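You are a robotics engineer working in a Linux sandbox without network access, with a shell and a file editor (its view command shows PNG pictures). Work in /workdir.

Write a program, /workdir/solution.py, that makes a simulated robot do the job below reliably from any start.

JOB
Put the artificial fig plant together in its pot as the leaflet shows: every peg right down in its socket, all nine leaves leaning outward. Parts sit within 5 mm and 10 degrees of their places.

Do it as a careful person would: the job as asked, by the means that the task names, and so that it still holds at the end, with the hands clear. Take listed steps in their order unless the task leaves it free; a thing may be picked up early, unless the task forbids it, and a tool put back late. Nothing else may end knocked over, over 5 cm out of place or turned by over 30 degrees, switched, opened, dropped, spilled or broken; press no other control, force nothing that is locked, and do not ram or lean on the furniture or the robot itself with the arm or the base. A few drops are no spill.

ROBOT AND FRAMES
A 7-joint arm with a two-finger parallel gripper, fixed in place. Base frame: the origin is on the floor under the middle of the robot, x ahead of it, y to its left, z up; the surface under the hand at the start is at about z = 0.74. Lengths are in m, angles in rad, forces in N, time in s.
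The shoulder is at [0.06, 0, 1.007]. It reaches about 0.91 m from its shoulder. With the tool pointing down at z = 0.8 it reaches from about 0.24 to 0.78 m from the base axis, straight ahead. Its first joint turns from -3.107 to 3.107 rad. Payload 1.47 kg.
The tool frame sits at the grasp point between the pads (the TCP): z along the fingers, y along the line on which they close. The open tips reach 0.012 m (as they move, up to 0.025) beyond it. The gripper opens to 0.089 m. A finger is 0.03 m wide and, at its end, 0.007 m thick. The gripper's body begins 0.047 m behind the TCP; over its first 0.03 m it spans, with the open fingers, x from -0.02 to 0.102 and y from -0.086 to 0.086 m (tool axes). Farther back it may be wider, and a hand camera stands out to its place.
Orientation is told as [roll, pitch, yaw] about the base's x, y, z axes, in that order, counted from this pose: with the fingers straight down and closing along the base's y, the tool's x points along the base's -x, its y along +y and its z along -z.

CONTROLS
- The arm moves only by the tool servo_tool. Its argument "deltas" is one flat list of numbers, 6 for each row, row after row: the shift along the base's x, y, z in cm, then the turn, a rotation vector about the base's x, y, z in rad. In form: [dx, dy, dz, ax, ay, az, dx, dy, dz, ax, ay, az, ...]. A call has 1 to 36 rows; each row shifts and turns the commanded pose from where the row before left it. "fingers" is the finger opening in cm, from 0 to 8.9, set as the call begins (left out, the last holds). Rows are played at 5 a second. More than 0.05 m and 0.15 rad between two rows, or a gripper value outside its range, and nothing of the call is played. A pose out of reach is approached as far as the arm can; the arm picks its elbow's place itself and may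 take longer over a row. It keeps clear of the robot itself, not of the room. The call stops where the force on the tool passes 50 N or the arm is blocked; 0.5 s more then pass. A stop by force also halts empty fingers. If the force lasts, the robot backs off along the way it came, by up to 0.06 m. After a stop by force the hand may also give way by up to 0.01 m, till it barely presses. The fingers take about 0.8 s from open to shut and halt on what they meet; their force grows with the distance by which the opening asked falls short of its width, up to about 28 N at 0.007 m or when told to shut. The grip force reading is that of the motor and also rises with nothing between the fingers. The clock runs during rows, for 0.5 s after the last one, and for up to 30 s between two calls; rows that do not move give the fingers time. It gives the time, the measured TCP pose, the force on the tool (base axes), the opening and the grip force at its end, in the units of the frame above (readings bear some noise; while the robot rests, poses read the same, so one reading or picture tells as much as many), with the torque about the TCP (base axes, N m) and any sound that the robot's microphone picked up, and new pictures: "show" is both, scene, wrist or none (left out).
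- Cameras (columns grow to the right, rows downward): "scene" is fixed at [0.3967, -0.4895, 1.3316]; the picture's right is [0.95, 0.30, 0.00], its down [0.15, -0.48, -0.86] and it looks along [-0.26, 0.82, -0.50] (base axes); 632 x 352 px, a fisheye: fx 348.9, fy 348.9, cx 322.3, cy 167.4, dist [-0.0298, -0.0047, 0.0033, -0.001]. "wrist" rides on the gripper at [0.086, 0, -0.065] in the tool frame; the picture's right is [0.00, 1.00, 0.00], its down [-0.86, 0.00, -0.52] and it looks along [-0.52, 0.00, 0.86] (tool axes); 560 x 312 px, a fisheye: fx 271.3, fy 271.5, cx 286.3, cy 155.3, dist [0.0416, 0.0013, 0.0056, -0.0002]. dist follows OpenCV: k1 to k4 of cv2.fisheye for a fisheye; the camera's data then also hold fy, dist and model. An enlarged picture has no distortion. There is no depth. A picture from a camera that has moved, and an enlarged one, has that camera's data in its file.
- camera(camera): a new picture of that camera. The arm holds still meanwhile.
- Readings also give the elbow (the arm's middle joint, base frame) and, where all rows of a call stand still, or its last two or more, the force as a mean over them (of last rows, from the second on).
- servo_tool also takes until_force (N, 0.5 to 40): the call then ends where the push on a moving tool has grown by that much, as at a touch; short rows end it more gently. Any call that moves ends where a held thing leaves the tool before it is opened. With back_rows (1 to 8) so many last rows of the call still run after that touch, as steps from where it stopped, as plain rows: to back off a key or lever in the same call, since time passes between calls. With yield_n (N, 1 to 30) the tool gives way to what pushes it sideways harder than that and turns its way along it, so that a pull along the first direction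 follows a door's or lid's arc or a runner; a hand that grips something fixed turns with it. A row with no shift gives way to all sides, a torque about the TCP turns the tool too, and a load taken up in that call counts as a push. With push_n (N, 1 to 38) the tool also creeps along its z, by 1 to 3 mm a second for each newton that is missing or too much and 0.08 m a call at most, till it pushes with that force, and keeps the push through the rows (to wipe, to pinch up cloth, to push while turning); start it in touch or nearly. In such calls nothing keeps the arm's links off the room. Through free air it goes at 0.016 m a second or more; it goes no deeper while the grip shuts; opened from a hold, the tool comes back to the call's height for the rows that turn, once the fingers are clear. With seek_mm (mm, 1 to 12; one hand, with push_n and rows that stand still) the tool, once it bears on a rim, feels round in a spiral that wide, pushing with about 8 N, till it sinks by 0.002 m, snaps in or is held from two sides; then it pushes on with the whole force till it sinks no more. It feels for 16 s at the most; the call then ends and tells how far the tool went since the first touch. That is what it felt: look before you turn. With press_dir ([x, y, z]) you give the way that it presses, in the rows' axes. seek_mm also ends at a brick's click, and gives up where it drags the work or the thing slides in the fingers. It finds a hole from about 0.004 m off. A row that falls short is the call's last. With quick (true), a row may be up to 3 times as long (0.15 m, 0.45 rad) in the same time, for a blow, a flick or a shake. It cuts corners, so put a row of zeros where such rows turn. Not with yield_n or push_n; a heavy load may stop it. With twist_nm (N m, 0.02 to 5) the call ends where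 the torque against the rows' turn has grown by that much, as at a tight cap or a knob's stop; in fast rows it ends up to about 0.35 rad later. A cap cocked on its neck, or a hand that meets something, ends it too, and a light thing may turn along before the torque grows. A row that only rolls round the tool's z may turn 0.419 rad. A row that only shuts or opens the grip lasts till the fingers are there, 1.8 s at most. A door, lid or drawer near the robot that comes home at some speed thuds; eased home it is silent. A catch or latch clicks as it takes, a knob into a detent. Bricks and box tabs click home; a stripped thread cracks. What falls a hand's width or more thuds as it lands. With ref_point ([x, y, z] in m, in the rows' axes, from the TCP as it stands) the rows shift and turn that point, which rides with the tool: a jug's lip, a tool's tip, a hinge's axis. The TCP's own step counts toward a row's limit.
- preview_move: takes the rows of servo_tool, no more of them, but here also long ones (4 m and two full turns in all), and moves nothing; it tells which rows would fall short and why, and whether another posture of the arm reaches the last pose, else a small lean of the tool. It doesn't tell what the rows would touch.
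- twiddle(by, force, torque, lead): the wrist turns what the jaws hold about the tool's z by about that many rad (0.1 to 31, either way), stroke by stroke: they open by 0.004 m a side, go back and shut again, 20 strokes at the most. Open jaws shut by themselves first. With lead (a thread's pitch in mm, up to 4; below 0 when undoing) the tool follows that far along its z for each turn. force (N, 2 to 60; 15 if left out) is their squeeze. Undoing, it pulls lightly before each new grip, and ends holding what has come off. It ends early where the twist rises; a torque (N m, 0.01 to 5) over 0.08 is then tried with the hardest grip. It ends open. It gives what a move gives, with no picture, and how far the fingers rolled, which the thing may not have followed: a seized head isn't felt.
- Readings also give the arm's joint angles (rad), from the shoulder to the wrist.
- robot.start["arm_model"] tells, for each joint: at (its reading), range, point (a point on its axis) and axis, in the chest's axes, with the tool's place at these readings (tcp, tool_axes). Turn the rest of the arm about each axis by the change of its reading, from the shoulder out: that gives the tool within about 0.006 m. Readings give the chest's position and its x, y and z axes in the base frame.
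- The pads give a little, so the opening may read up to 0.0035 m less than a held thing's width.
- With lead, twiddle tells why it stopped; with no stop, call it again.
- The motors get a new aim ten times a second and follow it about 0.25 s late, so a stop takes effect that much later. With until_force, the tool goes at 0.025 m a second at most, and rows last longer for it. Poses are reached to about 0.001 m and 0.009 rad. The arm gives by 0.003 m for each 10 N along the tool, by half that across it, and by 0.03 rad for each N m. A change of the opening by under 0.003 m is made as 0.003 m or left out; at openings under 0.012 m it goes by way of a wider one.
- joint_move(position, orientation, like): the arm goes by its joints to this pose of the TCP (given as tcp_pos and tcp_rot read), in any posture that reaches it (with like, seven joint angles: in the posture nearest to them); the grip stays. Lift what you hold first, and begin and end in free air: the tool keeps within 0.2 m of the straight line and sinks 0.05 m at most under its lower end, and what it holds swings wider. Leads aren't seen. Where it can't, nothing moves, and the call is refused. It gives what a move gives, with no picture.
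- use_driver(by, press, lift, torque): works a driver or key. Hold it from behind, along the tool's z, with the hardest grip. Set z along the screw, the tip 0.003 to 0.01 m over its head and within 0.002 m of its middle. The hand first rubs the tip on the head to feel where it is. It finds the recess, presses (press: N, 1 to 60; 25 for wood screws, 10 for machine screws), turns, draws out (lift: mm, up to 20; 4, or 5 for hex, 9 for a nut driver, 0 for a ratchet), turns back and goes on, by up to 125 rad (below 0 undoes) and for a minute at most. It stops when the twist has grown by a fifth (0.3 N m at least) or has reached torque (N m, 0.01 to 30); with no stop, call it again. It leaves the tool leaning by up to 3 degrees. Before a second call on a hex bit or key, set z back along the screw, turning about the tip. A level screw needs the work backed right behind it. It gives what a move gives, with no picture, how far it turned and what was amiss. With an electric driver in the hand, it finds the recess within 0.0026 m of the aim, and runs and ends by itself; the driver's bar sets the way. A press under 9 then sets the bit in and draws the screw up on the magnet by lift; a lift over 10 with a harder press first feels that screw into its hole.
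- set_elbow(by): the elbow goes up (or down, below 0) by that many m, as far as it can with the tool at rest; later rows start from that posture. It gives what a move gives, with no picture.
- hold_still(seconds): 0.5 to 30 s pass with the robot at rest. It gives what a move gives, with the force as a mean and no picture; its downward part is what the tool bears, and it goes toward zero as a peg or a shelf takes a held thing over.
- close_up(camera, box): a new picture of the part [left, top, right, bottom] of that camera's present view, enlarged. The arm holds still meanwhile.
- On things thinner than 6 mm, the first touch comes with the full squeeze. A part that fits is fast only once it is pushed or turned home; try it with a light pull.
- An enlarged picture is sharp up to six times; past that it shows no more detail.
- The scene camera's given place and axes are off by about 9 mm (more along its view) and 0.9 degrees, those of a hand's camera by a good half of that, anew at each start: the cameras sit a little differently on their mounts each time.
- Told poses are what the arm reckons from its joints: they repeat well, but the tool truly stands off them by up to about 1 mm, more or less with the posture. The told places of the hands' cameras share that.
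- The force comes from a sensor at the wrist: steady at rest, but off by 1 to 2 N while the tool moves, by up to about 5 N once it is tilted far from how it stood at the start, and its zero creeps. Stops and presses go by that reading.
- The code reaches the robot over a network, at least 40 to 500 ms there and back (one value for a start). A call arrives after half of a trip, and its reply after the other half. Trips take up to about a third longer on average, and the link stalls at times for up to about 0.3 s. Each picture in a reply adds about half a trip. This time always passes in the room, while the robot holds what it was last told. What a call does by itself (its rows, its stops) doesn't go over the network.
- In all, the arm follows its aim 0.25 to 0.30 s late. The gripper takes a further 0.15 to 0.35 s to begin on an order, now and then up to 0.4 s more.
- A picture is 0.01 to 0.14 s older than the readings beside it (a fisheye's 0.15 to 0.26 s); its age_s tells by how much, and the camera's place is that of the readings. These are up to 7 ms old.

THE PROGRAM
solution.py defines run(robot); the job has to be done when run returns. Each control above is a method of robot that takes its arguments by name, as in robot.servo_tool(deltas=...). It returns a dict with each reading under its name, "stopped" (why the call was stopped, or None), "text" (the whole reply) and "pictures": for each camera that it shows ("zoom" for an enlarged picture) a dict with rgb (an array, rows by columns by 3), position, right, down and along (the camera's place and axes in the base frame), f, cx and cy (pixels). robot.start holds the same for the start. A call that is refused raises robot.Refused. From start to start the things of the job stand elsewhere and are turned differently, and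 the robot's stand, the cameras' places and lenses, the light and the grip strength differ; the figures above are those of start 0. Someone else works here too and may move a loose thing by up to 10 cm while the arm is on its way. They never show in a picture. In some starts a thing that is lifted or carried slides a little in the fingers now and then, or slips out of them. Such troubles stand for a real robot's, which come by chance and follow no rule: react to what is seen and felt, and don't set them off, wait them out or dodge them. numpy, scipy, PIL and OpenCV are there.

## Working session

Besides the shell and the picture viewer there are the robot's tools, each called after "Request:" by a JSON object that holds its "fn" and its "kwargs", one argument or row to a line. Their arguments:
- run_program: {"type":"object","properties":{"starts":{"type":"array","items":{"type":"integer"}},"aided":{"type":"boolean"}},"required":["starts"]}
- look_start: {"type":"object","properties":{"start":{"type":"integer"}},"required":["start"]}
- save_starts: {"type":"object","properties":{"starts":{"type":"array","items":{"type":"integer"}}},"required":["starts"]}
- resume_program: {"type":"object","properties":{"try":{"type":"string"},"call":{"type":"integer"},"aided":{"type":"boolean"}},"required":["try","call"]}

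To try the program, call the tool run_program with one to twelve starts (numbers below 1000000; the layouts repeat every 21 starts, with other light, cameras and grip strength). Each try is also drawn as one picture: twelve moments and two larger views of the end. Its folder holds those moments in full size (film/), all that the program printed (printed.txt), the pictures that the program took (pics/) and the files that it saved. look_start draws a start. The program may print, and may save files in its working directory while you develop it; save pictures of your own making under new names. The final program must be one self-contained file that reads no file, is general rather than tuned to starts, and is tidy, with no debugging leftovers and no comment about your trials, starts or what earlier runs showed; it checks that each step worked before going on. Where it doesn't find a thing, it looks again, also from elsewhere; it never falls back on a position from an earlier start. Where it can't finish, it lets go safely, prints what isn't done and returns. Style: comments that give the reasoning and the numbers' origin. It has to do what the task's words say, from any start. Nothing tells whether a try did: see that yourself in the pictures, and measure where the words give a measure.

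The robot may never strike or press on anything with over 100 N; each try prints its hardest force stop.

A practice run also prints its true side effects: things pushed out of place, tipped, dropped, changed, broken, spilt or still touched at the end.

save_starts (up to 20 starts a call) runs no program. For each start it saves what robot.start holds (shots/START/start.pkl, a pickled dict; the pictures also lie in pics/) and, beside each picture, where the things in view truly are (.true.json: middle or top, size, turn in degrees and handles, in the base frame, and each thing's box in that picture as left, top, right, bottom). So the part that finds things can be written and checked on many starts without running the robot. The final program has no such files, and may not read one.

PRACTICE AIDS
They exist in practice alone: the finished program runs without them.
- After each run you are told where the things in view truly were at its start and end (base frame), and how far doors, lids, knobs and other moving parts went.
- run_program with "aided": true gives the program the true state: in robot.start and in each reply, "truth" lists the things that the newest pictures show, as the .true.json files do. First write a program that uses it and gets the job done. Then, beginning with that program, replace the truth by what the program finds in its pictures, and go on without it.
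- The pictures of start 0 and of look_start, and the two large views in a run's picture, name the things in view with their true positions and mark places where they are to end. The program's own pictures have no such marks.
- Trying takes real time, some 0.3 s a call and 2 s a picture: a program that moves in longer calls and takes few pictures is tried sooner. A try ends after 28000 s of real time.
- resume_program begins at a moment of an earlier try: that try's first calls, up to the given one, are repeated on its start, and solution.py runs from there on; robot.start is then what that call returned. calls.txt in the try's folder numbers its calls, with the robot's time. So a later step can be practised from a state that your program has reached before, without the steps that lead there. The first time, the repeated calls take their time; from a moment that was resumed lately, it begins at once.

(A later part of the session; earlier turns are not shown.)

View /workdir/tmp/a.png

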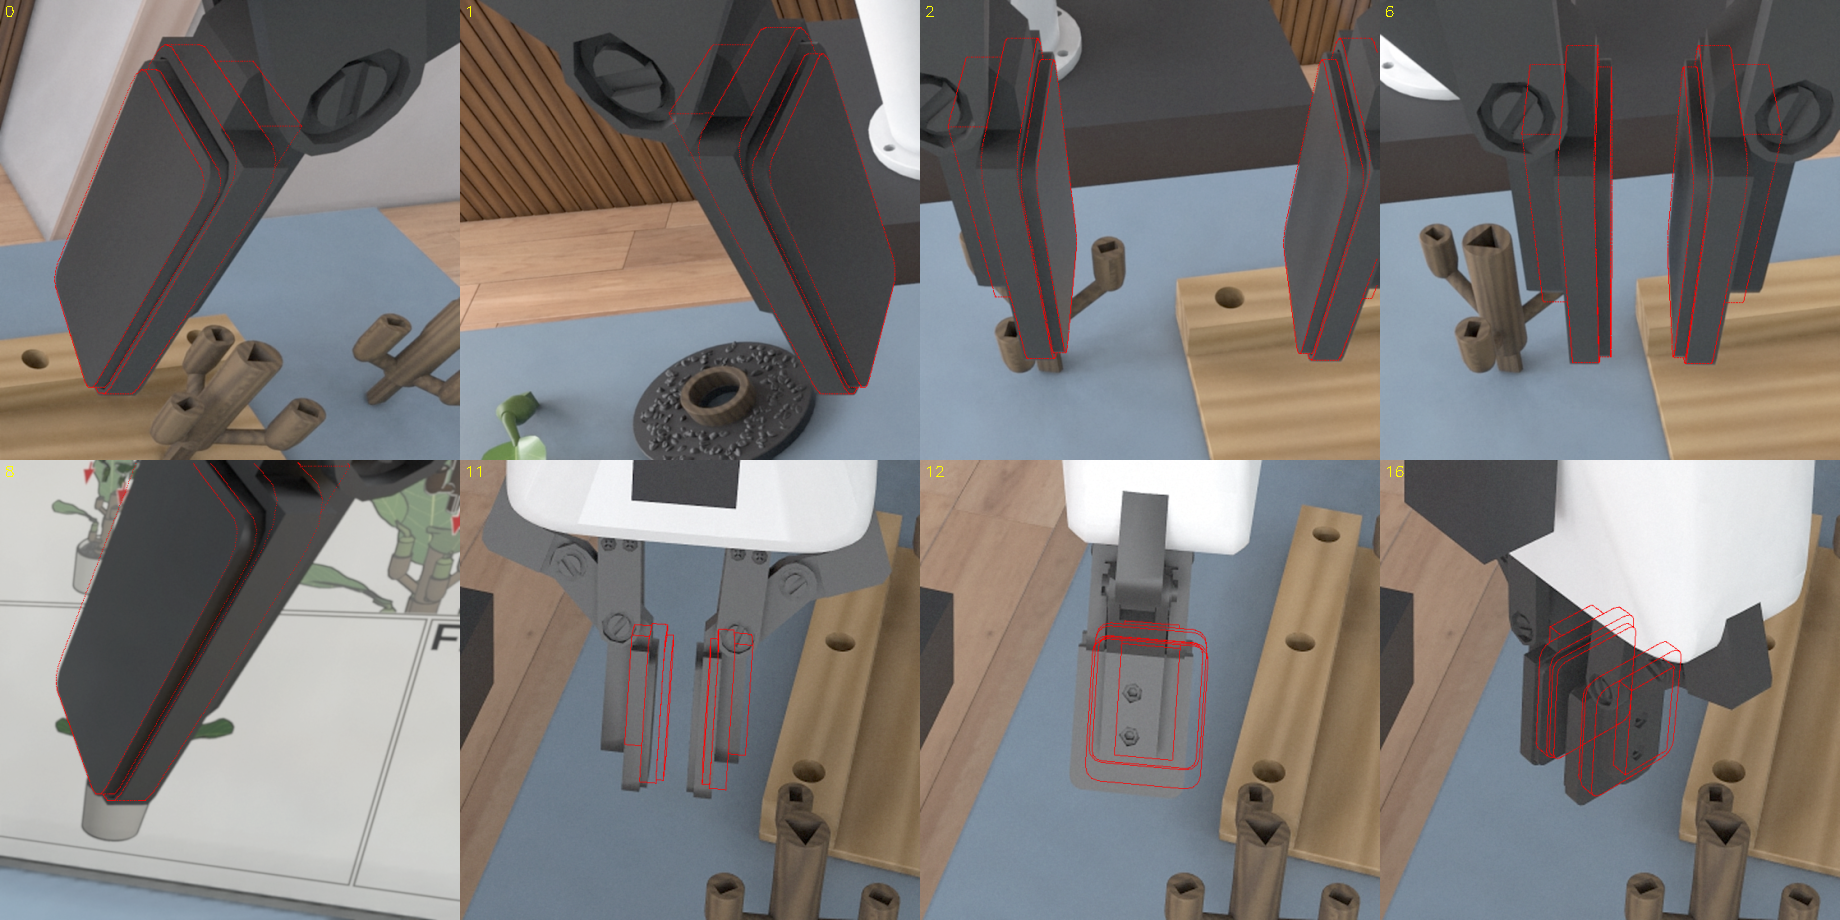

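```bash
cd /workdir; ls; ls dev tmp runs; cat dev/base.py
```

```text
dev
pics
runs
shots
solution.py
start0
tmp
dev:
base.py
eng.py
models.py
mont.py

runs:
002_start1
003_start0
004_start0
005_start0
006_start1
006_start12
006_start7
007_start0
008_start0
008_start12

tmp:
a.png
b.png
c.png
d.png
f1.py
f2.py
f3.py
f4.py
f5.py
m0.png
m1.png
p1.pkl
p2.pkl
p3.pkl
p4.pkl
st.py
tab.py
import numpy as np, pickle, time, cv2
from scipy.spatial.transform import Rotation as Rot
R0 = np.diag([-1.0, 1.0, -1.0])
def rpy2R(r): return Rot.from_euler('xyz', r).as_matrix() @ R0
def R2rpy(R): return Rot.from_matrix(R @ R0).as_euler('xyz')
def rv(w): return cv2.Rodrigues(np.asarray(w,float))[0]
def logR(R): return Rot.from_matrix(R).as_rotvec()
def Rz(a): return rv([0,0,a])
def Ry(a): return rv([0,a,0])
def Rx(a): return rv([a,0,0])
def wrap(a): return (a+np.pi)%(2*np.pi)-np.pi
class Kin:
    def __init__(s, st):
        m=st['arm_model']; C=np.array(st['chest axes']).T; c=np.array(st['chest position'])
        s.q0=np.array(m['at']); s.lim=np.array(m['range'])
        s.P=np.array(m['point'])@C.T+c; s.A=np.array(m['axis'])@C.T; s.A/=np.linalg.norm(s.A,axis=1)[:,None]
        s.p=np.array(m['tcp'])@C.T+c; s.R=rpy2R(st['tcp_rot'])
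    def fk(s,q):
        R=np.eye(3); t=np.zeros(3); P=[];A=[]
        for i in range(7):
            P.append(R@s.P[i]+t); A.append(R@s.A[i])
            Ri=rv(s.A[i]*(q[i]-s.q0[i])); t=t+R@(s.P[i]-Ri@s.P[i]); R=R@Ri
        return R@s.p+t,R@s.R,np.array(P),np.array(A)
    def ik(s,p,R,q=None):
        if q is None:
            w=p-R[:,2]*0.25; az=np.arctan2(w[1],w[0]-0.06)
            q=np.array([az,0,0,1.6,0,1.4,0.]); _,R1,_,_=s.fk(q)
            z=np.cross(R1[:,2],R[:,2]); a=np.arctan2(np.linalg.norm(z),R1[:,2]@R[:,2]); R1=rv(z/(np.linalg.norm(z)+1e-9)*a)@R1
            q[6]=np.arctan2(R[:,0]@R1[:,1],R[:,0]@R1[:,0])
        q=np.array(q,float)
        for it in range(80):
            q=np.clip(q,s.lim[:,0]+0.1,s.lim[:,1]-0.1)
            t,Rq,P,A=s.fk(q); e=np.r_[p-t,0.3*logR(R@Rq.T)]
            if np.linalg.norm(e)<2e-4 and it>15: return q
            J=np.vstack([np.cross(A,t-P).T,0.3*A.T])
            Jp=J.T@np.linalg.inv(J@J.T+1e-4*np.eye(6))
            n=np.zeros(7); n[2]=-0.3*q[2]*(it<15)
            d=Jp@e+n-Jp@(J@n); q=q+d*min(1,0.4/np.abs(d).max())
        return None
class Arm:
    def __init__(s, robot):
        s.r = robot; s.last = robot.start; s.log=[]; s.kin=Kin(robot.start)
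        s.W=robot.start['pictures']['wrist']
    @property
    def p(s): return np.array(s.last['tcp_pos'])
    @property
    def R(s): return rpy2R(s.last['tcp_rot'])
    def go(s, p, R=None, step=0.04, pad=0, **kw):
        p=np.array(p,float)
        if R is None: R=s.R
        d=p-s.p; w=logR(R@s.R.T)
        n=int(max(1,np.ceil(np.linalg.norm(d)/step),np.ceil(np.linalg.norm(w)/0.14)))
        rows=[list(d*100/n)+list(w/n)]*n+[[0]*6]*pad
        while rows:
            s.last=s.r.servo_tool(deltas=[float(x) for r in rows[:36] for x in r], **kw); rows=rows[36:]
        return s.last
    def jump(s,p,R):
        q=s.kin.ik(p,R)
        if q is None: print('no ik',p); return False
        try: s.last=s.r.joint_move(position=[float(x) for x in p],orientation=[float(x) for x in R2rpy(R)],like=[float(x) for x in q])
        except s.r.Refused as e: print('refused',e); return False
        return True
    def via(s,p,R,h=1.0):
        if s.p[2]<h-0.01: s.go([s.p[0],s.p[1],h])
        if not s.jump(np.array([p[0],p[1],max(h,p[2])]),R): return False
        s.go(p,R,pad=2); return True
    def snap(s, name, box=None, cam='wrist'):
        r = s.r.camera(camera=cam) if box is None else s.r.close_up(camera=cam, box=[int(b) for b in box])
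        P=list(r['pictures'].values())[0]
        s.log.append(dict(name=name, box=box, pic=P, cam=cam, truth=r.get('truth'), st=dict((k,v) for k,v in s.last.items() if k not in('pictures','truth'))))
        return P
    def zoom(s,name,X,half):
        c=CAMR.T@(s.R.T@(np.array(X)-s.p)-CAMP)
        u,v=fish(c,s.W); h=max(40,s.W['f']*half/np.linalg.norm(c))
        b=[max(0,u-h),max(0,v-h),min(560,u+h),min(312,v+h)]
        return s.snap(name,b)
    def save(s, f='log.pkl'):
        pickle.dump(s.log, open(f,'wb'))
def fish(c,W):
    r=np.hypot(c[0],c[1])+1e-12; t=np.arctan2(r,c[2]); k=W['dist']; d=t*(1+k[0]*t**2+k[1]*t**4+k[2]*t**6+k[3]*t**8)
    return W['cx']+W['f']*d*c[0]/r, W['cy']+W['fy']*d*c[1]/r
CAMP=np.array([0.0872,0,-0.065]); CAMA=np.array([-0.5164,0,0.8563]); CAMR=np.array([[0,1,0],[-0.8563,0,-0.5164],CAMA]).T
def view(target, dist, yaw, zen, off=0.0):
    """tool pose: camera at dist, zen from the vertical, looking towards yaw; target off rad above the picture's middle"""
    R=Rz(yaw)@Ry(-(zen+off-0.5427))@R0
    d=np.array([np.cos(yaw)*np.sin(zen),np.sin(yaw)*np.sin(zen),-np.cos(zen)])
    return np.array(target)-d*dist-R@CAMP,R
def things(robot,name):
    return [t for t in robot.start['truth'] if name in t['name']]
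```

```bash
cd /workdir; cat dev/eng.py; cat dev/models.py; cat dev/mont.py
```

```text
import numpy as np, cv2
from scipy.spatial.transform import Rotation as Rot
from base import rv, logR, Rz, Ry, Rx, R0, rpy2R
MM=1e-3
def T_(R=np.eye(3),p=(0,0,0)):
    T=np.eye(4); T[:3,:3]=R; T[:3,3]=p; return T
def inv(T): return T_(T[:3,:3].T,-T[:3,:3].T@T[:3,3])
def tf(T,X): return X@T[:3,:3].T+T[:3,3]
def twist(v): return T_(rv(v[3:]),v[:3])
def unit(v): return v/(np.linalg.norm(v,axis=-1,keepdims=True)+1e-18)
def circle(r,n=24):
    a=np.arange(n)*2*np.pi/n; return r*np.c_[np.cos(a),np.sin(a)]
def polygon(c,n=24):
    c=np.array(c,float); k=n//len(c)
    return np.concatenate([a+(b-a)*np.arange(k)[:,None]/k for a,b in zip(c,np.roll(c,-1,0))])
def rect(a,b,n=24): return np.roll(polygon([(a/2,b/2),(-a/2,b/2),(-a/2,-b/2),(a/2,-b/2)],n),n//8,0)
def loft(rings,T=np.eye(4)):
    return tf(T,np.array([np.c_[xy,np.full(len(xy),z)] for xy,z in rings])),True
def lathe(prof,n=24,T=np.eye(4)): return loft([(circle(max(r,0.01),n),z) for r,z in prof],T)
def tube(path,n=12):
    """path rows x,z,r in the xz plane"""
    path=np.array(path,float); t=unit(np.gradient(path[:,:2],axis=0)); c=circle(1,n)
    rings=[np.c_[x+r*c[:,0]*tz,r*c[:,1],z-r*c[:,0]*tx] for (x,z,r),(tx,tz) in zip(path,t)]
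    cap=lambda g:g.mean(0)+(g-g.mean(0))*0.01
    return np.array([cap(rings[0])]+rings+[cap(rings[-1])]),True
def box(lo,hi):
    xy=np.array([(lo[0],lo[1]),(hi[0],lo[1]),(hi[0],hi[1]),(lo[0],hi[1])],float); c=xy.mean(0)+(xy-xy.mean(0))*0.001
    return loft([(c,lo[2]),(xy,lo[2]),(xy,hi[2]),(c,hi[2])])
def moved(piece,T): return tf(T,piece[0]),piece[1]
class Shape:
    def __init__(s,pieces):
        tri=[];E=[];N=[];tag=[];two=[];ttag=[]
        for k,(G,closed) in enumerate(pieces):
            G=G*MM
            if closed: G=np.concatenate([G,G[:,:1]],1)
            a,b,c,d=G[:-1,:-1],G[:-1,1:],G[1:,1:],G[1:,:-1]
            n=unit(np.cross(c-a,d-b))
            t=np.concatenate([np.stack([a,b,c],2).reshape(-1,3,3),np.stack([a,c,d],2).reshape(-1,3,3)])
            tri.append(t); two.append(np.full(len(t),not closed)); ttag.append(np.full(len(t),k))
            nr=np.concatenate([n[:1]*0,n,n[:1]*0]); nc=np.concatenate([n[:,-1:],n],1) if closed else np.concatenate([n[:,:1]*0,n,n[:,:1]*0],1)
            m=nc.shape[1]-1
            for A,B,n1,n2 in ((G[:,:-1],G[:,1:],nr[:-1],nr[1:]),(G[:-1,:m],G[1:,:m],nc[:,:-1],nc[:,1:])):
                e=np.stack([A,B],2).reshape(-1,2,3); E.append(e); N.append(np.stack([n1,n2],2).reshape(-1,2,3)); tag.append(np.full(len(e),k))
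        s.tri=np.concatenate(tri); s.two=np.concatenate(two); s.E=np.concatenate(E); s.N=np.concatenate(N); s.tag=np.concatenate(tag); s.ttag=np.concatenate(ttag)
        s.open=np.array([not c for _,c in pieces])[s.tag]
        s.rim=(np.abs(s.N).sum(2)==0).any(1)&s.open
        s.sharp=((s.N[:,0]*s.N[:,1]).sum(1)<0.6)&~s.open&(np.abs(s.N).sum(2)>0).all(1)
        s.tn=np.cross(s.tri[:,1]-s.tri[:,0],s.tri[:,2]-s.tri[:,0])
    def facing(s,eye):
        return s.tri[(((eye-s.tri[:,0])*s.tn).sum(1)>1e-10)|s.two]
    def contour(s,eye,gap):
        side=np.einsum('ijk,ik->ij',s.N,eye-s.E.mean(1))
        sil=side[:,0]*side[:,1]<0
        i=np.flatnonzero(sil|s.rim|s.sharp&(side>0).any(1))
        L=np.linalg.norm(s.E[i,1]-s.E[i,0],axis=1); cum=np.cumsum(L)
        t=np.arange(gap/2,cum[-1],gap); j=np.searchsorted(cum,t); f=1-(cum[j]-t)/L[j]; i=i[j]
        return i,f,(sil|s.rim)[i]
    def at(s,i,f): return s.E[i,0]+(s.E[i,1]-s.E[i,0])*f[:,None]
def hidden(X,tri,eps=3e-4):
    """camera-frame points hidden by camera-frame triangles"""
    tri=tri[(tri[:,:,2]>0.003).all(1)]
    a,b,c=tri[:,0],tri[:,1],tri[:,2]; n=np.cross(b-a,c-a); d=(n*a).sum(1); sg=np.sign(d)[:,None]
    Xf=X.astype(np.float32); f=lambda v:(v*sg).astype(np.float32).T
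    ins=(Xf@f(np.cross(a,b))>0)&(Xf@f(np.cross(b,c))>0)&(Xf@f(np.cross(c,a))>0)
    k=(1-eps/np.linalg.norm(X,axis=1)).astype(np.float32)
    return (ins&((Xf@f(n))*k[:,None]>np.abs(d).astype(np.float32))).any(1)
class View:
    def __init__(s,P):
        s.rgb=P['rgb']; R=np.array([P['right'],P['down'],P['along']]).T; u,_,v=np.linalg.svd(R)
        s.told=T_(u@v,P['position']); s.f=P['f']; s.fy=P.get('fy',P['f']); s.c=np.array([P['cx'],P['cy']]); s.k=P.get('dist')
        s.img=cv2.GaussianBlur(np.sqrt(s.rgb.astype(np.float32)/255),(0,0),0.8)
    def px(s,X):
        if s.k is None: xy=X[...,:2]/np.maximum(X[...,2:],1e-4)
        else:
            r=np.hypot(X[...,0],X[...,1])+1e-12; t=np.arctan2(r,X[...,2]); t2=t*t; k=s.k
            xy=X[...,:2]*(t*(1+t2*(k[0]+t2*(k[1]+t2*(k[2]+t2*k[3]))))/r)[...,None]
        return xy*[s.f,s.fy]+s.c
    def inside(s,u,m=2): return (u[...,0]>m)&(u[...,1]>m)&(u[...,0]<s.rgb.shape[1]-1-m)&(u[...,1]<s.rgb.shape[0]-1-m)
def sample(img,u): return cv2.remap(img,u[...,0].astype(np.float32),u[...,1].astype(np.float32),cv2.INTER_LINEAR,borderMode=cv2.BORDER_REPLICATE)
def match(view,C,shape,L,gap,occ=None):
    """C: model -> camera. returns edge ids, fractions, normals, target pixels, strength"""
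    eye=inv(C)[:3,3]; i,f,sil=shape.contour(eye,gap)
    X=tf(C,shape.at(i,f)); u=view.px(X); tri=tf(C,shape.facing(eye))
    if occ is not None: tri=np.concatenate([tri,occ])
    ok=view.inside(u,3); i,f,X,u,sil=i[ok],f[ok],X[ok],u[ok],sil[ok]
    if len(i)==0: return None
    ok=~hidden(X,tri); i,f,X,u,sil=i[ok],f[ok],X[ok],u[ok],sil[ok]
    if len(i)==0: return None
    t=unit(view.px(X+unit(shape.E[i,1]-shape.E[i,0])@C[:3,:3].T*1e-4)-u); n=np.c_[-t[:,1],t[:,0]]
    s=np.arange(-L-2,L+2.01,0.5 if L<6 else 1.0); h=s[1]-s[0]
    prof=sum(sample(view.img,u[:,None]+n[:,None]*s[:,None]+t[:,None]*o) for o in (-1.5,0,1.5))/3
    k=int(round(1/h)); g=np.linalg.norm(prof[:,2*k:]-prof[:,:-2*k],axis=2); s=s[k:-k]
    peak=(g[:,1:-1]>=g[:,:-2])&(g[:,1:-1]>g[:,2:])
    sc=peak*np.minimum(g[:,1:-1],0.03+0.3*g[:,1:-1])*np.exp(-0.5*(s[1:-1]/(0.7*L))**2)
    j=sc.argmax(1)+1; r=np.arange(len(j)); a,b,c=g[r,j-1],g[r,j],g[r,j+1]
    d=s[j]+h*np.clip(0.5*(a-c)/np.minimum(a-2*b+c,-1e-9),-1,1)
    w=np.clip((b-0.012)/0.03,0,1)*(sc.max(1)>0)
    return dict(i=i,f=f,n=n,u=u,tgt=u+n*d[:,None],w=w,d=d,sil=sil)
def draw(view,C,shape,occ=None,z=1,img=None,col=(255,0,0),gap=4e-4):
    im=cv2.resize((255*(view.rgb/255.)**0.7).astype(np.uint8),None,fx=z,fy=z,interpolation=cv2.INTER_CUBIC) if img is None else img
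    m=match(view,C,shape,2,gap,occ)
    if m:
        for u in m['u']:
            x,y=np.round((u+0.5)*z-0.5).astype(int); im[y,x]=col
            if z>1: im[y:y+2,x:x+2]=col
    return im
def lsq(views,params,build,poses,free,Ls,gap=8e-4,prior=None,verbose=True,step=None):
    """params: dict name->float. build(params)->{key:Shape}; poses(params,k)->[(key,C)] for view k"""
    for L in Ls:
        sh=build(params); M=[]
        for k,v in enumerate(views):
            ps=poses(params,k)
            for e,(key,C) in enumerate(ps):
                oc=[tf(C2,sh[k2].facing(inv(C2)[:3,3])) for e2,(k2,C2) in enumerate(ps) if e2!=e]
                m=match(v,C,sh[key],L,gap,np.concatenate(oc) if oc else None)
                if m: M.append((k,e,m))
        def res(p,sh):
            out=[];cache={}
            for k,e,m in M:
                if k not in cache: cache[k]=poses(p,k)
                key,C=cache[k][e]; out.append(((views[k].px(tf(C,sh[key].at(m['i'],m['f'])))-m['tgt'])*m['n']).sum(1))
            return np.concatenate(out)
        r=res(params,sh); w0=np.concatenate([m['w'] for _,_,m in M]); J=[]
        for nme in free:
            p=dict(params); p[nme]+=0.01; J.append((res(p,sh if nme[0]=='_' else build(p))-r)/0.01)
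        J=np.array(J).T; x=np.zeros(len(free)); c=max(0.5,L/4)
        pw=np.array([prior[n][1]**-2 if prior and n in prior else 0 for n in free]); p0=np.array([prior[n][0]-params[n] if prior and n in prior else 0 for n in free])
        for it in range(6):
            w=w0/(1+((r+J@x)/c)**2)**(1 if it<2 else 2)
            x=np.linalg.solve(J.T@(w[:,None]*J)+np.diag(pw+0.5),-J.T@(w*r)+pw*p0)
        for nme,dx in zip(free,x): params[nme]+=dx
        e=r+J@x
        if verbose: print('L',L,'n',len(r),'med',np.round(np.median(np.abs(e[w0>0.5])),3),'inl',np.round((np.abs(e[w0>0.5])<1).mean(),2))
    return params
SIX=('x','y','z','a','b','c')
def six(p,n): return twist(np.array([p.get(f'_{n}.{k}',0) for k in SIX])*np.r_[[MM]*3,[np.pi/180]*3])
def add6(p,n,v=(0,)*6):
    for k,x in zip(SIX,v): p[f'_{n}.{k}']=float(x)
    return [f'_{n}.{k}' for k in SIX]
def get6(p,n): return np.round([p.get(f'_{n}.{k}',0) for k in SIX],2)
from eng import *
D=np.radians
def tri(R,n=24): return polygon(circle(R,3),n)
def cuttri(a,R):
    "triangle with inradius a, corners cut at R"
    h=(2*a-R)/np.sqrt(3); pts=[]
    for k in range(3):
        r=Rz(k*2*np.pi/3)[:2,:2]; pts+=[r@[R,-h],r@[R,h]]
    return np.array(pts)
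def trunk(p,turn,round_hole=False):
    H,r0,r1=p['H'],p['r0'],p['r1']; b=p['bev']
    hole=circle(p['hole']) if round_hole else tri(p['hole'])
    body=loft([(circle(0.01),0),(circle(r0-p['bev0']),0),(circle(r0),p['bevz']),(circle(r1),H-b),(circle(r1-b),H),(hole,H),(hole,H-17),(hole*0.001,H-17)])
    pg=cuttri(p['pa'],p['pR']); L=p['pL']
    peg=loft([(pg*0.001,-L),(pg*p['pk'],-L),(pg,-L+p['pc']),(pg,0.0)])
    out=[body,peg]; z=p['cz']; c=p['cr']; h=rect(p['sa'],p['sb'])
    cup=loft([(circle(0.01),z-p['cl']),(circle(p['cr0']),z-p['cl']),(circle(c),z-p['ct']),(circle(c),z-b),(circle(c-b),z),(h,z),(h,z-15),(h*0.001,z-15)],T_(p=(p['R'],0,0)))
    arm=tube([(6,p['az0'],p['ar0']),(p['R']-2,p['az1'],p['ar1'])])
    for k in range(3):
        T=T_(Rz(D(turn+120*k))); out+=[moved(cup,T),moved(arm,T)]
    return Shape(out)
TR=dict(H=65.5,r0=10.2,r1=10.3,bev=0.6,bev0=1.2,bevz=1.2,hole=8.6,pa=4.5,pR=7,pL=19,pk=0.85,pc=1.2,cz=49.3,cr=7.4,sa=8.2,sb=5.2,cl=22,cr0=5,ct=16,R=34.7,az0=13,az1=28.6,ar0=3.7,ar1=3.7)
TM=dict(TR,H=57,r0=9.4,r1=9.4,hole=7.6,pa=4,pR=6.3,pL=19,cz=40,R=30,az0=9,az1=21)
TS=dict(TR,H=47.3,r0=8.5,r1=8.5,hole=4.3,pa=3.5,pR=5.3,pL=19,cz=31.3,R=25,az0=6,az1=10)
def pot(p):
    h=tri(p['hole'])
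    return Shape([loft([(circle(0.01,48),0),(circle(p['r0'],48),0),(circle(p['r1'],48),p['H']-p['b']),(circle(p['r2'],48),p['H']),(circle(p['r3'],48),p['H']),(circle(p['ri'],48),p['H']-p['b']),(circle(p['rf'],48),p['zf']),(circle(1,48),p['zf'])]),
        loft([(circle(p['br']),p['zf']),(circle(p['br']),p['bz']-p['bb']),(circle(p['br']-p['bb']),p['bz']),(h,p['bz']),(h,p['bz']-17),(h*0.001,p['bz']-17)])])
POT=dict(hole=9.7,r0=42,r1=51.5,r2=50.5,r3=48.3,H=87.7,b=1.0,ri=47.5,rf=46.3,zf=71,br=11.8,bz=88.6,bb=1)
def gravel(p):
    return Shape([lathe([(p['ri'],0),(p['R'],0),(p['R'],p['t']),(p['ro'],p['t']),(p['ro'],p['H']),(p['ri'],p['H']),(p['ri'],0)],48)])
GR=dict(ri=12.5,R=45,t=6,ro=17,H=15.6)
SS=np.array([0,0.03,0.08,0.14,0.21,0.28,0.35,0.43,0.51,0.59,0.67,0.75,0.82,0.89,0.94,0.98,1.0])
WW=np.array([0.02,0.3,0.48,0.59,0.62,0.61,0.62,0.70,0.81,0.92,0.99,1.0,0.93,0.76,0.54,0.27,0.02])
def leaf(p,q):
    a,b,L=q['pa'],q['pb'],q['pL']
    peg=loft([(rect(a,b,8)*0.001,-L),(rect(a-2*q['ca'],b-2*q['cb'],8),-L),(rect(a,b,8),-L+q['cz']),(rect(a,b,8),0)])
    col=lathe([(0,0),(q['r'],0),(q['r1'],q['h']),(q['r2'],q['h2']),(0,q['h2'])])
    stalk=tube([(p[f'sx{i}'],p[f'sz{i}'],p[f'sr{i}']) for i in range(5)])
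    e=D(p['e0']+(p['e1']-p['e0'])*SS); t=np.c_[np.cos(e),np.sin(e)]
    mid=np.array([p['bx'],p['bz']])+np.r_[[[0,0]],np.cumsum((t[1:]+t[:-1])/2*np.diff(SS)[:,None],0)]*p['L']
    n=np.c_[-t[:,1],t[:,0]]; N=len(SS)
    w=np.maximum(WW*p['W']/2+np.array([p.get(f'w{i}',0) for i in range(N)]),0.05); G=[]
    for sg,k in((-1,'l'),(0,'m'),(1,'u')):
        lift=abs(sg)*w*p['fold']+np.array([p.get(f'{k}{i}',0) for i in range(N)])
        xz=mid+n*lift[:,None]; G.append(np.c_[xz[:,0],sg*w,xz[:,1]])
    return Shape([peg,col,stalk,(np.stack(G,1),False)])
LQ=dict(pa=7.7,pb=4.7,pL=13.5,ca=0.7,cb=0.3,cz=1.0,r=5.8,r1=5.8,h=15,r2=3,h2=19)
def leaf0(e0,e1,L,W,bx,bz):
    p=dict(e0=e0,e1=e1,L=L,W=W,bx=bx,bz=bz,fold=0.2); d=np.array([np.cos(D(e0)),np.sin(D(e0))])
    for i,(x,z,r) in enumerate([(0,17,2.6),(1,21,2.5),(5,23.6,2.3),(bx-0.3,bz-0.7,1.9),(bx+d[0]*5+0.5,bz+d[1]*5-0.7,1.5)]): p.update({f'sx{i}':x,f'sz{i}':z,f'sr{i}':r})
    return p
LL=leaf0(42,10,118,76,11,27); LM=leaf0(52,24,94,60,11,27); LS=leaf0(60,38,70,44,11,27)
def bud(p):
    return Shape([lathe([(0,-p['pL']),(p['pr']-0.7,-p['pL']),(p['pr'],1-p['pL']),(p['pr'],0),(p['r'],0),(p['r1'],p['h']),(p['rn'],p['hn'])]+[(p[f'b{i}'],z) for i,z in enumerate((18,22,26,31,37,44,50))]+[(0.3,p['H'])])])
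BUD=dict(pL=17,pr=3.8,r=6,r1=6,h=12,rn=4.8,hn=14,b0=6.3,b1=7.2,b2=7.3,b3=6.8,b4=5.6,b5=3.7,b6=1.9,H=55)
import pickle,numpy as np,cv2,sys
def mont(ims,cols,size=None,f='tmp/a.png',labels=None):
    out=[]
    for i,im in enumerate(ims):
        if size:
            s=size/max(im.shape[:2]); im=cv2.resize(im,None,fx=s,fy=s,interpolation=cv2.INTER_AREA if s<1 else cv2.INTER_CUBIC)
        im=np.ascontiguousarray(im).copy()
        cv2.putText(im,str(labels[i] if labels else i),(4,16),0,0.5,(255,255,0),1)
        out.append(im)
    H=max(i.shape[0] for i in out);W=max(i.shape[1] for i in out)
    rows=(len(out)+cols-1)//cols
    M=np.zeros((rows*H,cols*W,3),np.uint8)
    for k,im in enumerate(out): M[k//cols*H:k//cols*H+im.shape[0],k%cols*W:k%cols*W+im.shape[1]]=im
    cv2.imwrite(f,M[...,::-1])
def gam(im,g=0.7): return (255*(im/255.)**g).astype(np.uint8)
if __name__=='__main__':
    L=pickle.load(open(sys.argv[1]+'/log.pkl','rb')); idx=eval(sys.argv[2]) if len(sys.argv)>2 else range(len(L))
    mont([gam(L[i]['pic']['rgb'][::-1,::-1] if L[i]['cam']=='wrist' else L[i]['pic']['rgb']) for i in idx],int(sys.argv[3]) if len(sys.argv)>3 else 4,int(sys.argv[4]) if len(sys.argv)>4 else 400,labels=[f"{i} {L[i]['name']}" for i in idx])
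```

```bash
cd /workdir; cat tmp/f5.py; cat tmp/tab.py; cat solution.py | tail -60
```

```text
import sys,pickle; sys.path.insert(0,'dev')
from models import *; from mont import *
ld=lambda r:pickle.load(open(f'runs/{r}/log.pkl','rb'))
P2=pickle.load(open('tmp/p2.pkl','rb'))
for r in ('008_start0','008_start12','006_start1'):
    M=[inv(T_(rpy2R(l['st']['tcp_rot']),l['st']['tcp_pos']))@View(l['pic']).told for l in ld(r)]
    print(r,np.round(np.mean(M,0)[:3],4).tolist(),np.round(np.std(M,0)[:3,3],5),np.round(np.std(M,0)[:3,:3].max(),4))
MOUNT=np.mean(M,0); u,_,v=np.linalg.svd(MOUNT[:3,:3]); MOUNT[:3,:3]=u@v
A=ld('007_start0'); items=[(0,A[i]) for i in (17,18,21,23,25,27,29,31)]+[(12,l) for l in ld('008_start12')[-2:]]+[(0,A[i]) for i in (1,3,5,7,9,11,13,15)]
V=[View(l['pic']) for s,l in items]
def rrect(w,z0,z1,r):
    a=np.linspace(0,np.pi/2,4); c=np.c_[np.cos(a),np.sin(a)]*r
    top=c+[w-r,z1-r]; bot=c[::-1]*[1,-1]+[w-r,z0+r]; half=np.r_[bot,top]
    return np.r_[half,half[::-1]*[-1,1]]
def slab(xz,y0,y1):
    c=xz.mean(0)+(xz-xz.mean(0))*0.001
    return loft([(c,-y1),(xz,-y1),(xz,-y0),(c,-y0)],T_(Rx(np.pi/2)))
def finger(p):
    return Shape([slab(rrect(p['pw'],p['pz0'],p['pz1'],p['pr']),p['y0'],p['y1']),slab(rrect(p['w'],p['z0'],p['z1'],p['r']),p['y1'],p['y2']),box((-p['rw'],p['y2'],p['z0']),(p['rw'],p['y3'],p['rz']))])
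p=dict(pw=15,pz0=-37,pz1=-1,pr=3,y0=0,y1=2,w=16,z0=-40,z1=0,r=4,y2=6.5,rw=8,y3=11.5,rz=-9)
def fT(w,sg):
    h=w*500; return T_(Rz(0 if sg>0 else np.pi),np.array([0,sg*h,np.sqrt(55**2-(h-8.94)**2)-42.04+12])*MM)
for s in (0,12): add6(p,f'he{s}',get6(P2,f'he{s}'))
sc=add6(p,'sc',eval(sys.argv[1])); off=add6(p,'off')
def poses(p,k):
    s,l=items[k]
    if l['cam']=='wrist': C=inv(MOUNT@six(p,f'he{s}'))
    else: C=inv(V[k].told@six(p,'sc'))@T_(rpy2R(l['st']['tcp_rot']),l['st']['tcp_pos'])
    return [('f',C@six(p,'off')@fT(l['st']['width'],sg)) for sg in (1,-1)]
build=lambda p:{'f':finger(p)}
def show(ks):
    sh=build(p)['f']; ims=[]
    for k in ks:
        im=None
        for _,C in poses(p,k): im=draw(V[k],C,sh,img=im,gap=2e-4)
        ims.append(im[::-1,::-1] if k<10 else im)
    mont(ims,4,460,labels=ks)
if len(sys.argv)>2:
    shape=[k for k in p if k[0]!='_']; pri={k:(p[k],1.5) for k in shape}; pri.update({k:(p[k],8 if k[-1] in 'xyz' else 0.8) for k in sc})
    lsq(V,p,build,poses,sc+off[:2],[20,15],prior=pri)
    lsq(V,p,build,poses,sc+shape+off[:2]+off[3:],[14,10,8,6,4,3],prior=pri)
    print({k:round(float(p[k]),2) for k in shape},get6(p,'sc'),get6(p,'off'))
show([0,1,2,6,8,11,12,16])
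import json
for s in range(20):
    seen={}
    for c in ['scene','wrist']:
        for t in json.load(open(f'shots/{s}/pics/000_{c}.true.json'))['things']:
            seen[(t['name'],tuple(t['centre']))]=t
    print('== start',s,len(seen))
    for k,t in sorted(seen.items()):
        print('  %-20s'%t['name'],t['centre'],t['yaw'],t['tilt'],t['size'] if 'holder' in t['name'] else '', {a:b for a,b in t.items() if a not in('name','centre','yaw','tilt','size','box','foot_top_z')} or '')
        s.go(p,R,pad=2); return True
    def snap(s, name, box=None, cam='wrist'):
        r = s.r.camera(camera=cam) if box is None else s.r.close_up(camera=cam, box=[int(b) for b in box])
        P=list(r['pictures'].values())[0]
        s.log.append(dict(name=name, box=box, pic=P, cam=cam, truth=r.get('truth'), st=dict((k,v) for k,v in s.last.items() if k not in('pictures','truth'))))
        return P
    def zoom(s,name,X,half):
        c=CAMR.T@(s.R.T@(np.array(X)-s.p)-CAMP)
        u,v=fish(c,s.W); h=max(40,s.W['f']*half/np.linalg.norm(c))
        b=[max(0,u-h),max(0,v-h),min(560,u+h),min(312,v+h)]
        return s.snap(name,b)
    def save(s, f='log.pkl'):
        pickle.dump(s.log, open(f,'wb'))
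def fish(c,W):
    r=np.hypot(c[0],c[1])+1e-12; t=np.arctan2(r,c[2]); k=W['dist']; d=t*(1+k[0]*t**2+k[1]*t**4+k[2]*t**6+k[3]*t**8)
    return W['cx']+W['f']*d*c[0]/r, W['cy']+W['fy']*d*c[1]/r
CAMP=np.array([0.0872,0,-0.065]); CAMA=np.array([-0.5164,0,0.8563]); CAMR=np.array([[0,1,0],[-0.8563,0,-0.5164],CAMA]).T
def view(target, dist, yaw, zen, off=0.0):
    """tool pose: camera at dist, zen from the vertical, looking towards yaw; target off rad above the picture's middle"""
    R=Rz(yaw)@Ry(-(zen+off-0.5427))@R0
    d=np.array([np.cos(yaw)*np.sin(zen),np.sin(yaw)*np.sin(zen),-np.cos(zen)])
    return np.array(target)-d*dist-R@CAMP,R
def things(robot,name):
    return [t for t in robot.start['truth'] if name in t['name']]
def near(robot,nm,xy):
    return min(things(robot,nm),key=lambda t:np.hypot(t['centre'][0]-xy[0],t['centre'][1]-xy[1]))
def run(robot):
    a=Arm(robot); D=np.radians; t00=time.time()
    pot=things(robot,'pot')[0]['centre']
    potv=[(0.13,170,25,0.15),(0.36,170,30,0),(0.14,80,30,0.2),(0.34,260,35,-0.2),(0.25,120,55,0.1),(0.25,230,20,0.3)]
    if abs(pot[0]-0.557)<0.003:   # 12
        jobs=[('pot',pot,0.06,potv),('short trunk',(0.394,0.14),0.05,[(0.15,150,35,0.1),(0.32,200,40,0)]),
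              ('medium trunk',(0.362,0.442),0.05,[(0.15,200,35,0.1),(0.32,150,40,0)]),
              ('small',(0.436,-0.1),0.07,[(0.17,236,10,0.2),(0.18,146,45,0),(0.2,-40,50,0),(0.2,56,60,-0.1),(0.2,236,60,-0.1),(0.2,-40,78,-0.25)]),
              ('medium plastic',(0.557,-0.371),0.08,[(0.2,115,10,0.2),(0.2,25,45,0),(0.2,205,45,0),(0.22,115,60,-0.1)]),
              ('medium plastic',(0.609,-0.245),0.08,[(0.2,172,10,0.2),(0.2,82,45,0),(0.2,262,45,0),(0.22,82,75,-0.25),(0.2,20,55,0)])]
    else:
        jobs=[('pot',pot,0.06,potv),('long trunk',(0.354,0.009),0.05,[(0.16,150,35,0.1),(0.32,200,40,0),(0.16,60,40,0.1),(0.32,270,50,0)]),
              ('gravel',(0.31,-0.133),0.05,[(0.13,150,35,0.1),(0.32,100,30,0)]),
              ('bud',(0.348,-0.54),0.04,[(0.17,90,40,0.1),(0.2,120,75,-0.2),(0.2,200,60,-0.1),(0.2,20,60,-0.1)]),
              ('small',(0.372,-0.411),0.07,[(0.2,160,20,0.1),(0.2,90,70,-0.2),(0.2,270,70,-0.2),(0.2,20,55,0)]),
              ('medium plastic',(0.509,-0.441),0.08,[(0.22,160,20,0.1),(0.22,90,70,-0.2),(0.22,270,70,-0.2),(0.22,20,55,0)]),
              ('holder',(0.425,0.205),0.15,[(0.36,180,25,0.1),(0.36,110,45,0.1),(0.36,260,45,0.1)])]
    for nm,xy,half,vs in jobs:
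        t=near(robot,nm,xy); X=np.array(t['centre'])
        if nm=='pot': X[2]=0.82
        for d,y,z,o in vs:
            p,R=view(X,d,D(y),D(z),o)
            if a.via(p,R,0.93):
                a.zoom(nm,X,half); a.log[-1]['t']=t
                if nm in('small','medium plastic'):
                    sx,_,sz=t['size']; Rl=Rz(D(t['yaw']))@Ry(D(t['tilt']))
                    a.zoom(nm+' stem',X+Rl@np.array([-sx/2+0.008,0,-sz/2+0.025]),0.032); a.log[-1]['t']=t
    a.snap('w8.9',(80,190,200,310)); a.snap('w8.9',(360,190,480,310))
    if abs(pot[0]-0.557)>0.003:
        X=np.array([0.419,-0.443,0.753])
        for d,y,z,o in [(0.36,160,25,0.1),(0.36,70,45,0.1),(0.36,240,45,0.1)]:
            p,R=view(X,d,D(y),D(z),o)
            if a.via(p,R,0.93): a.zoom('holder2',X,0.15)
    a.save()
```

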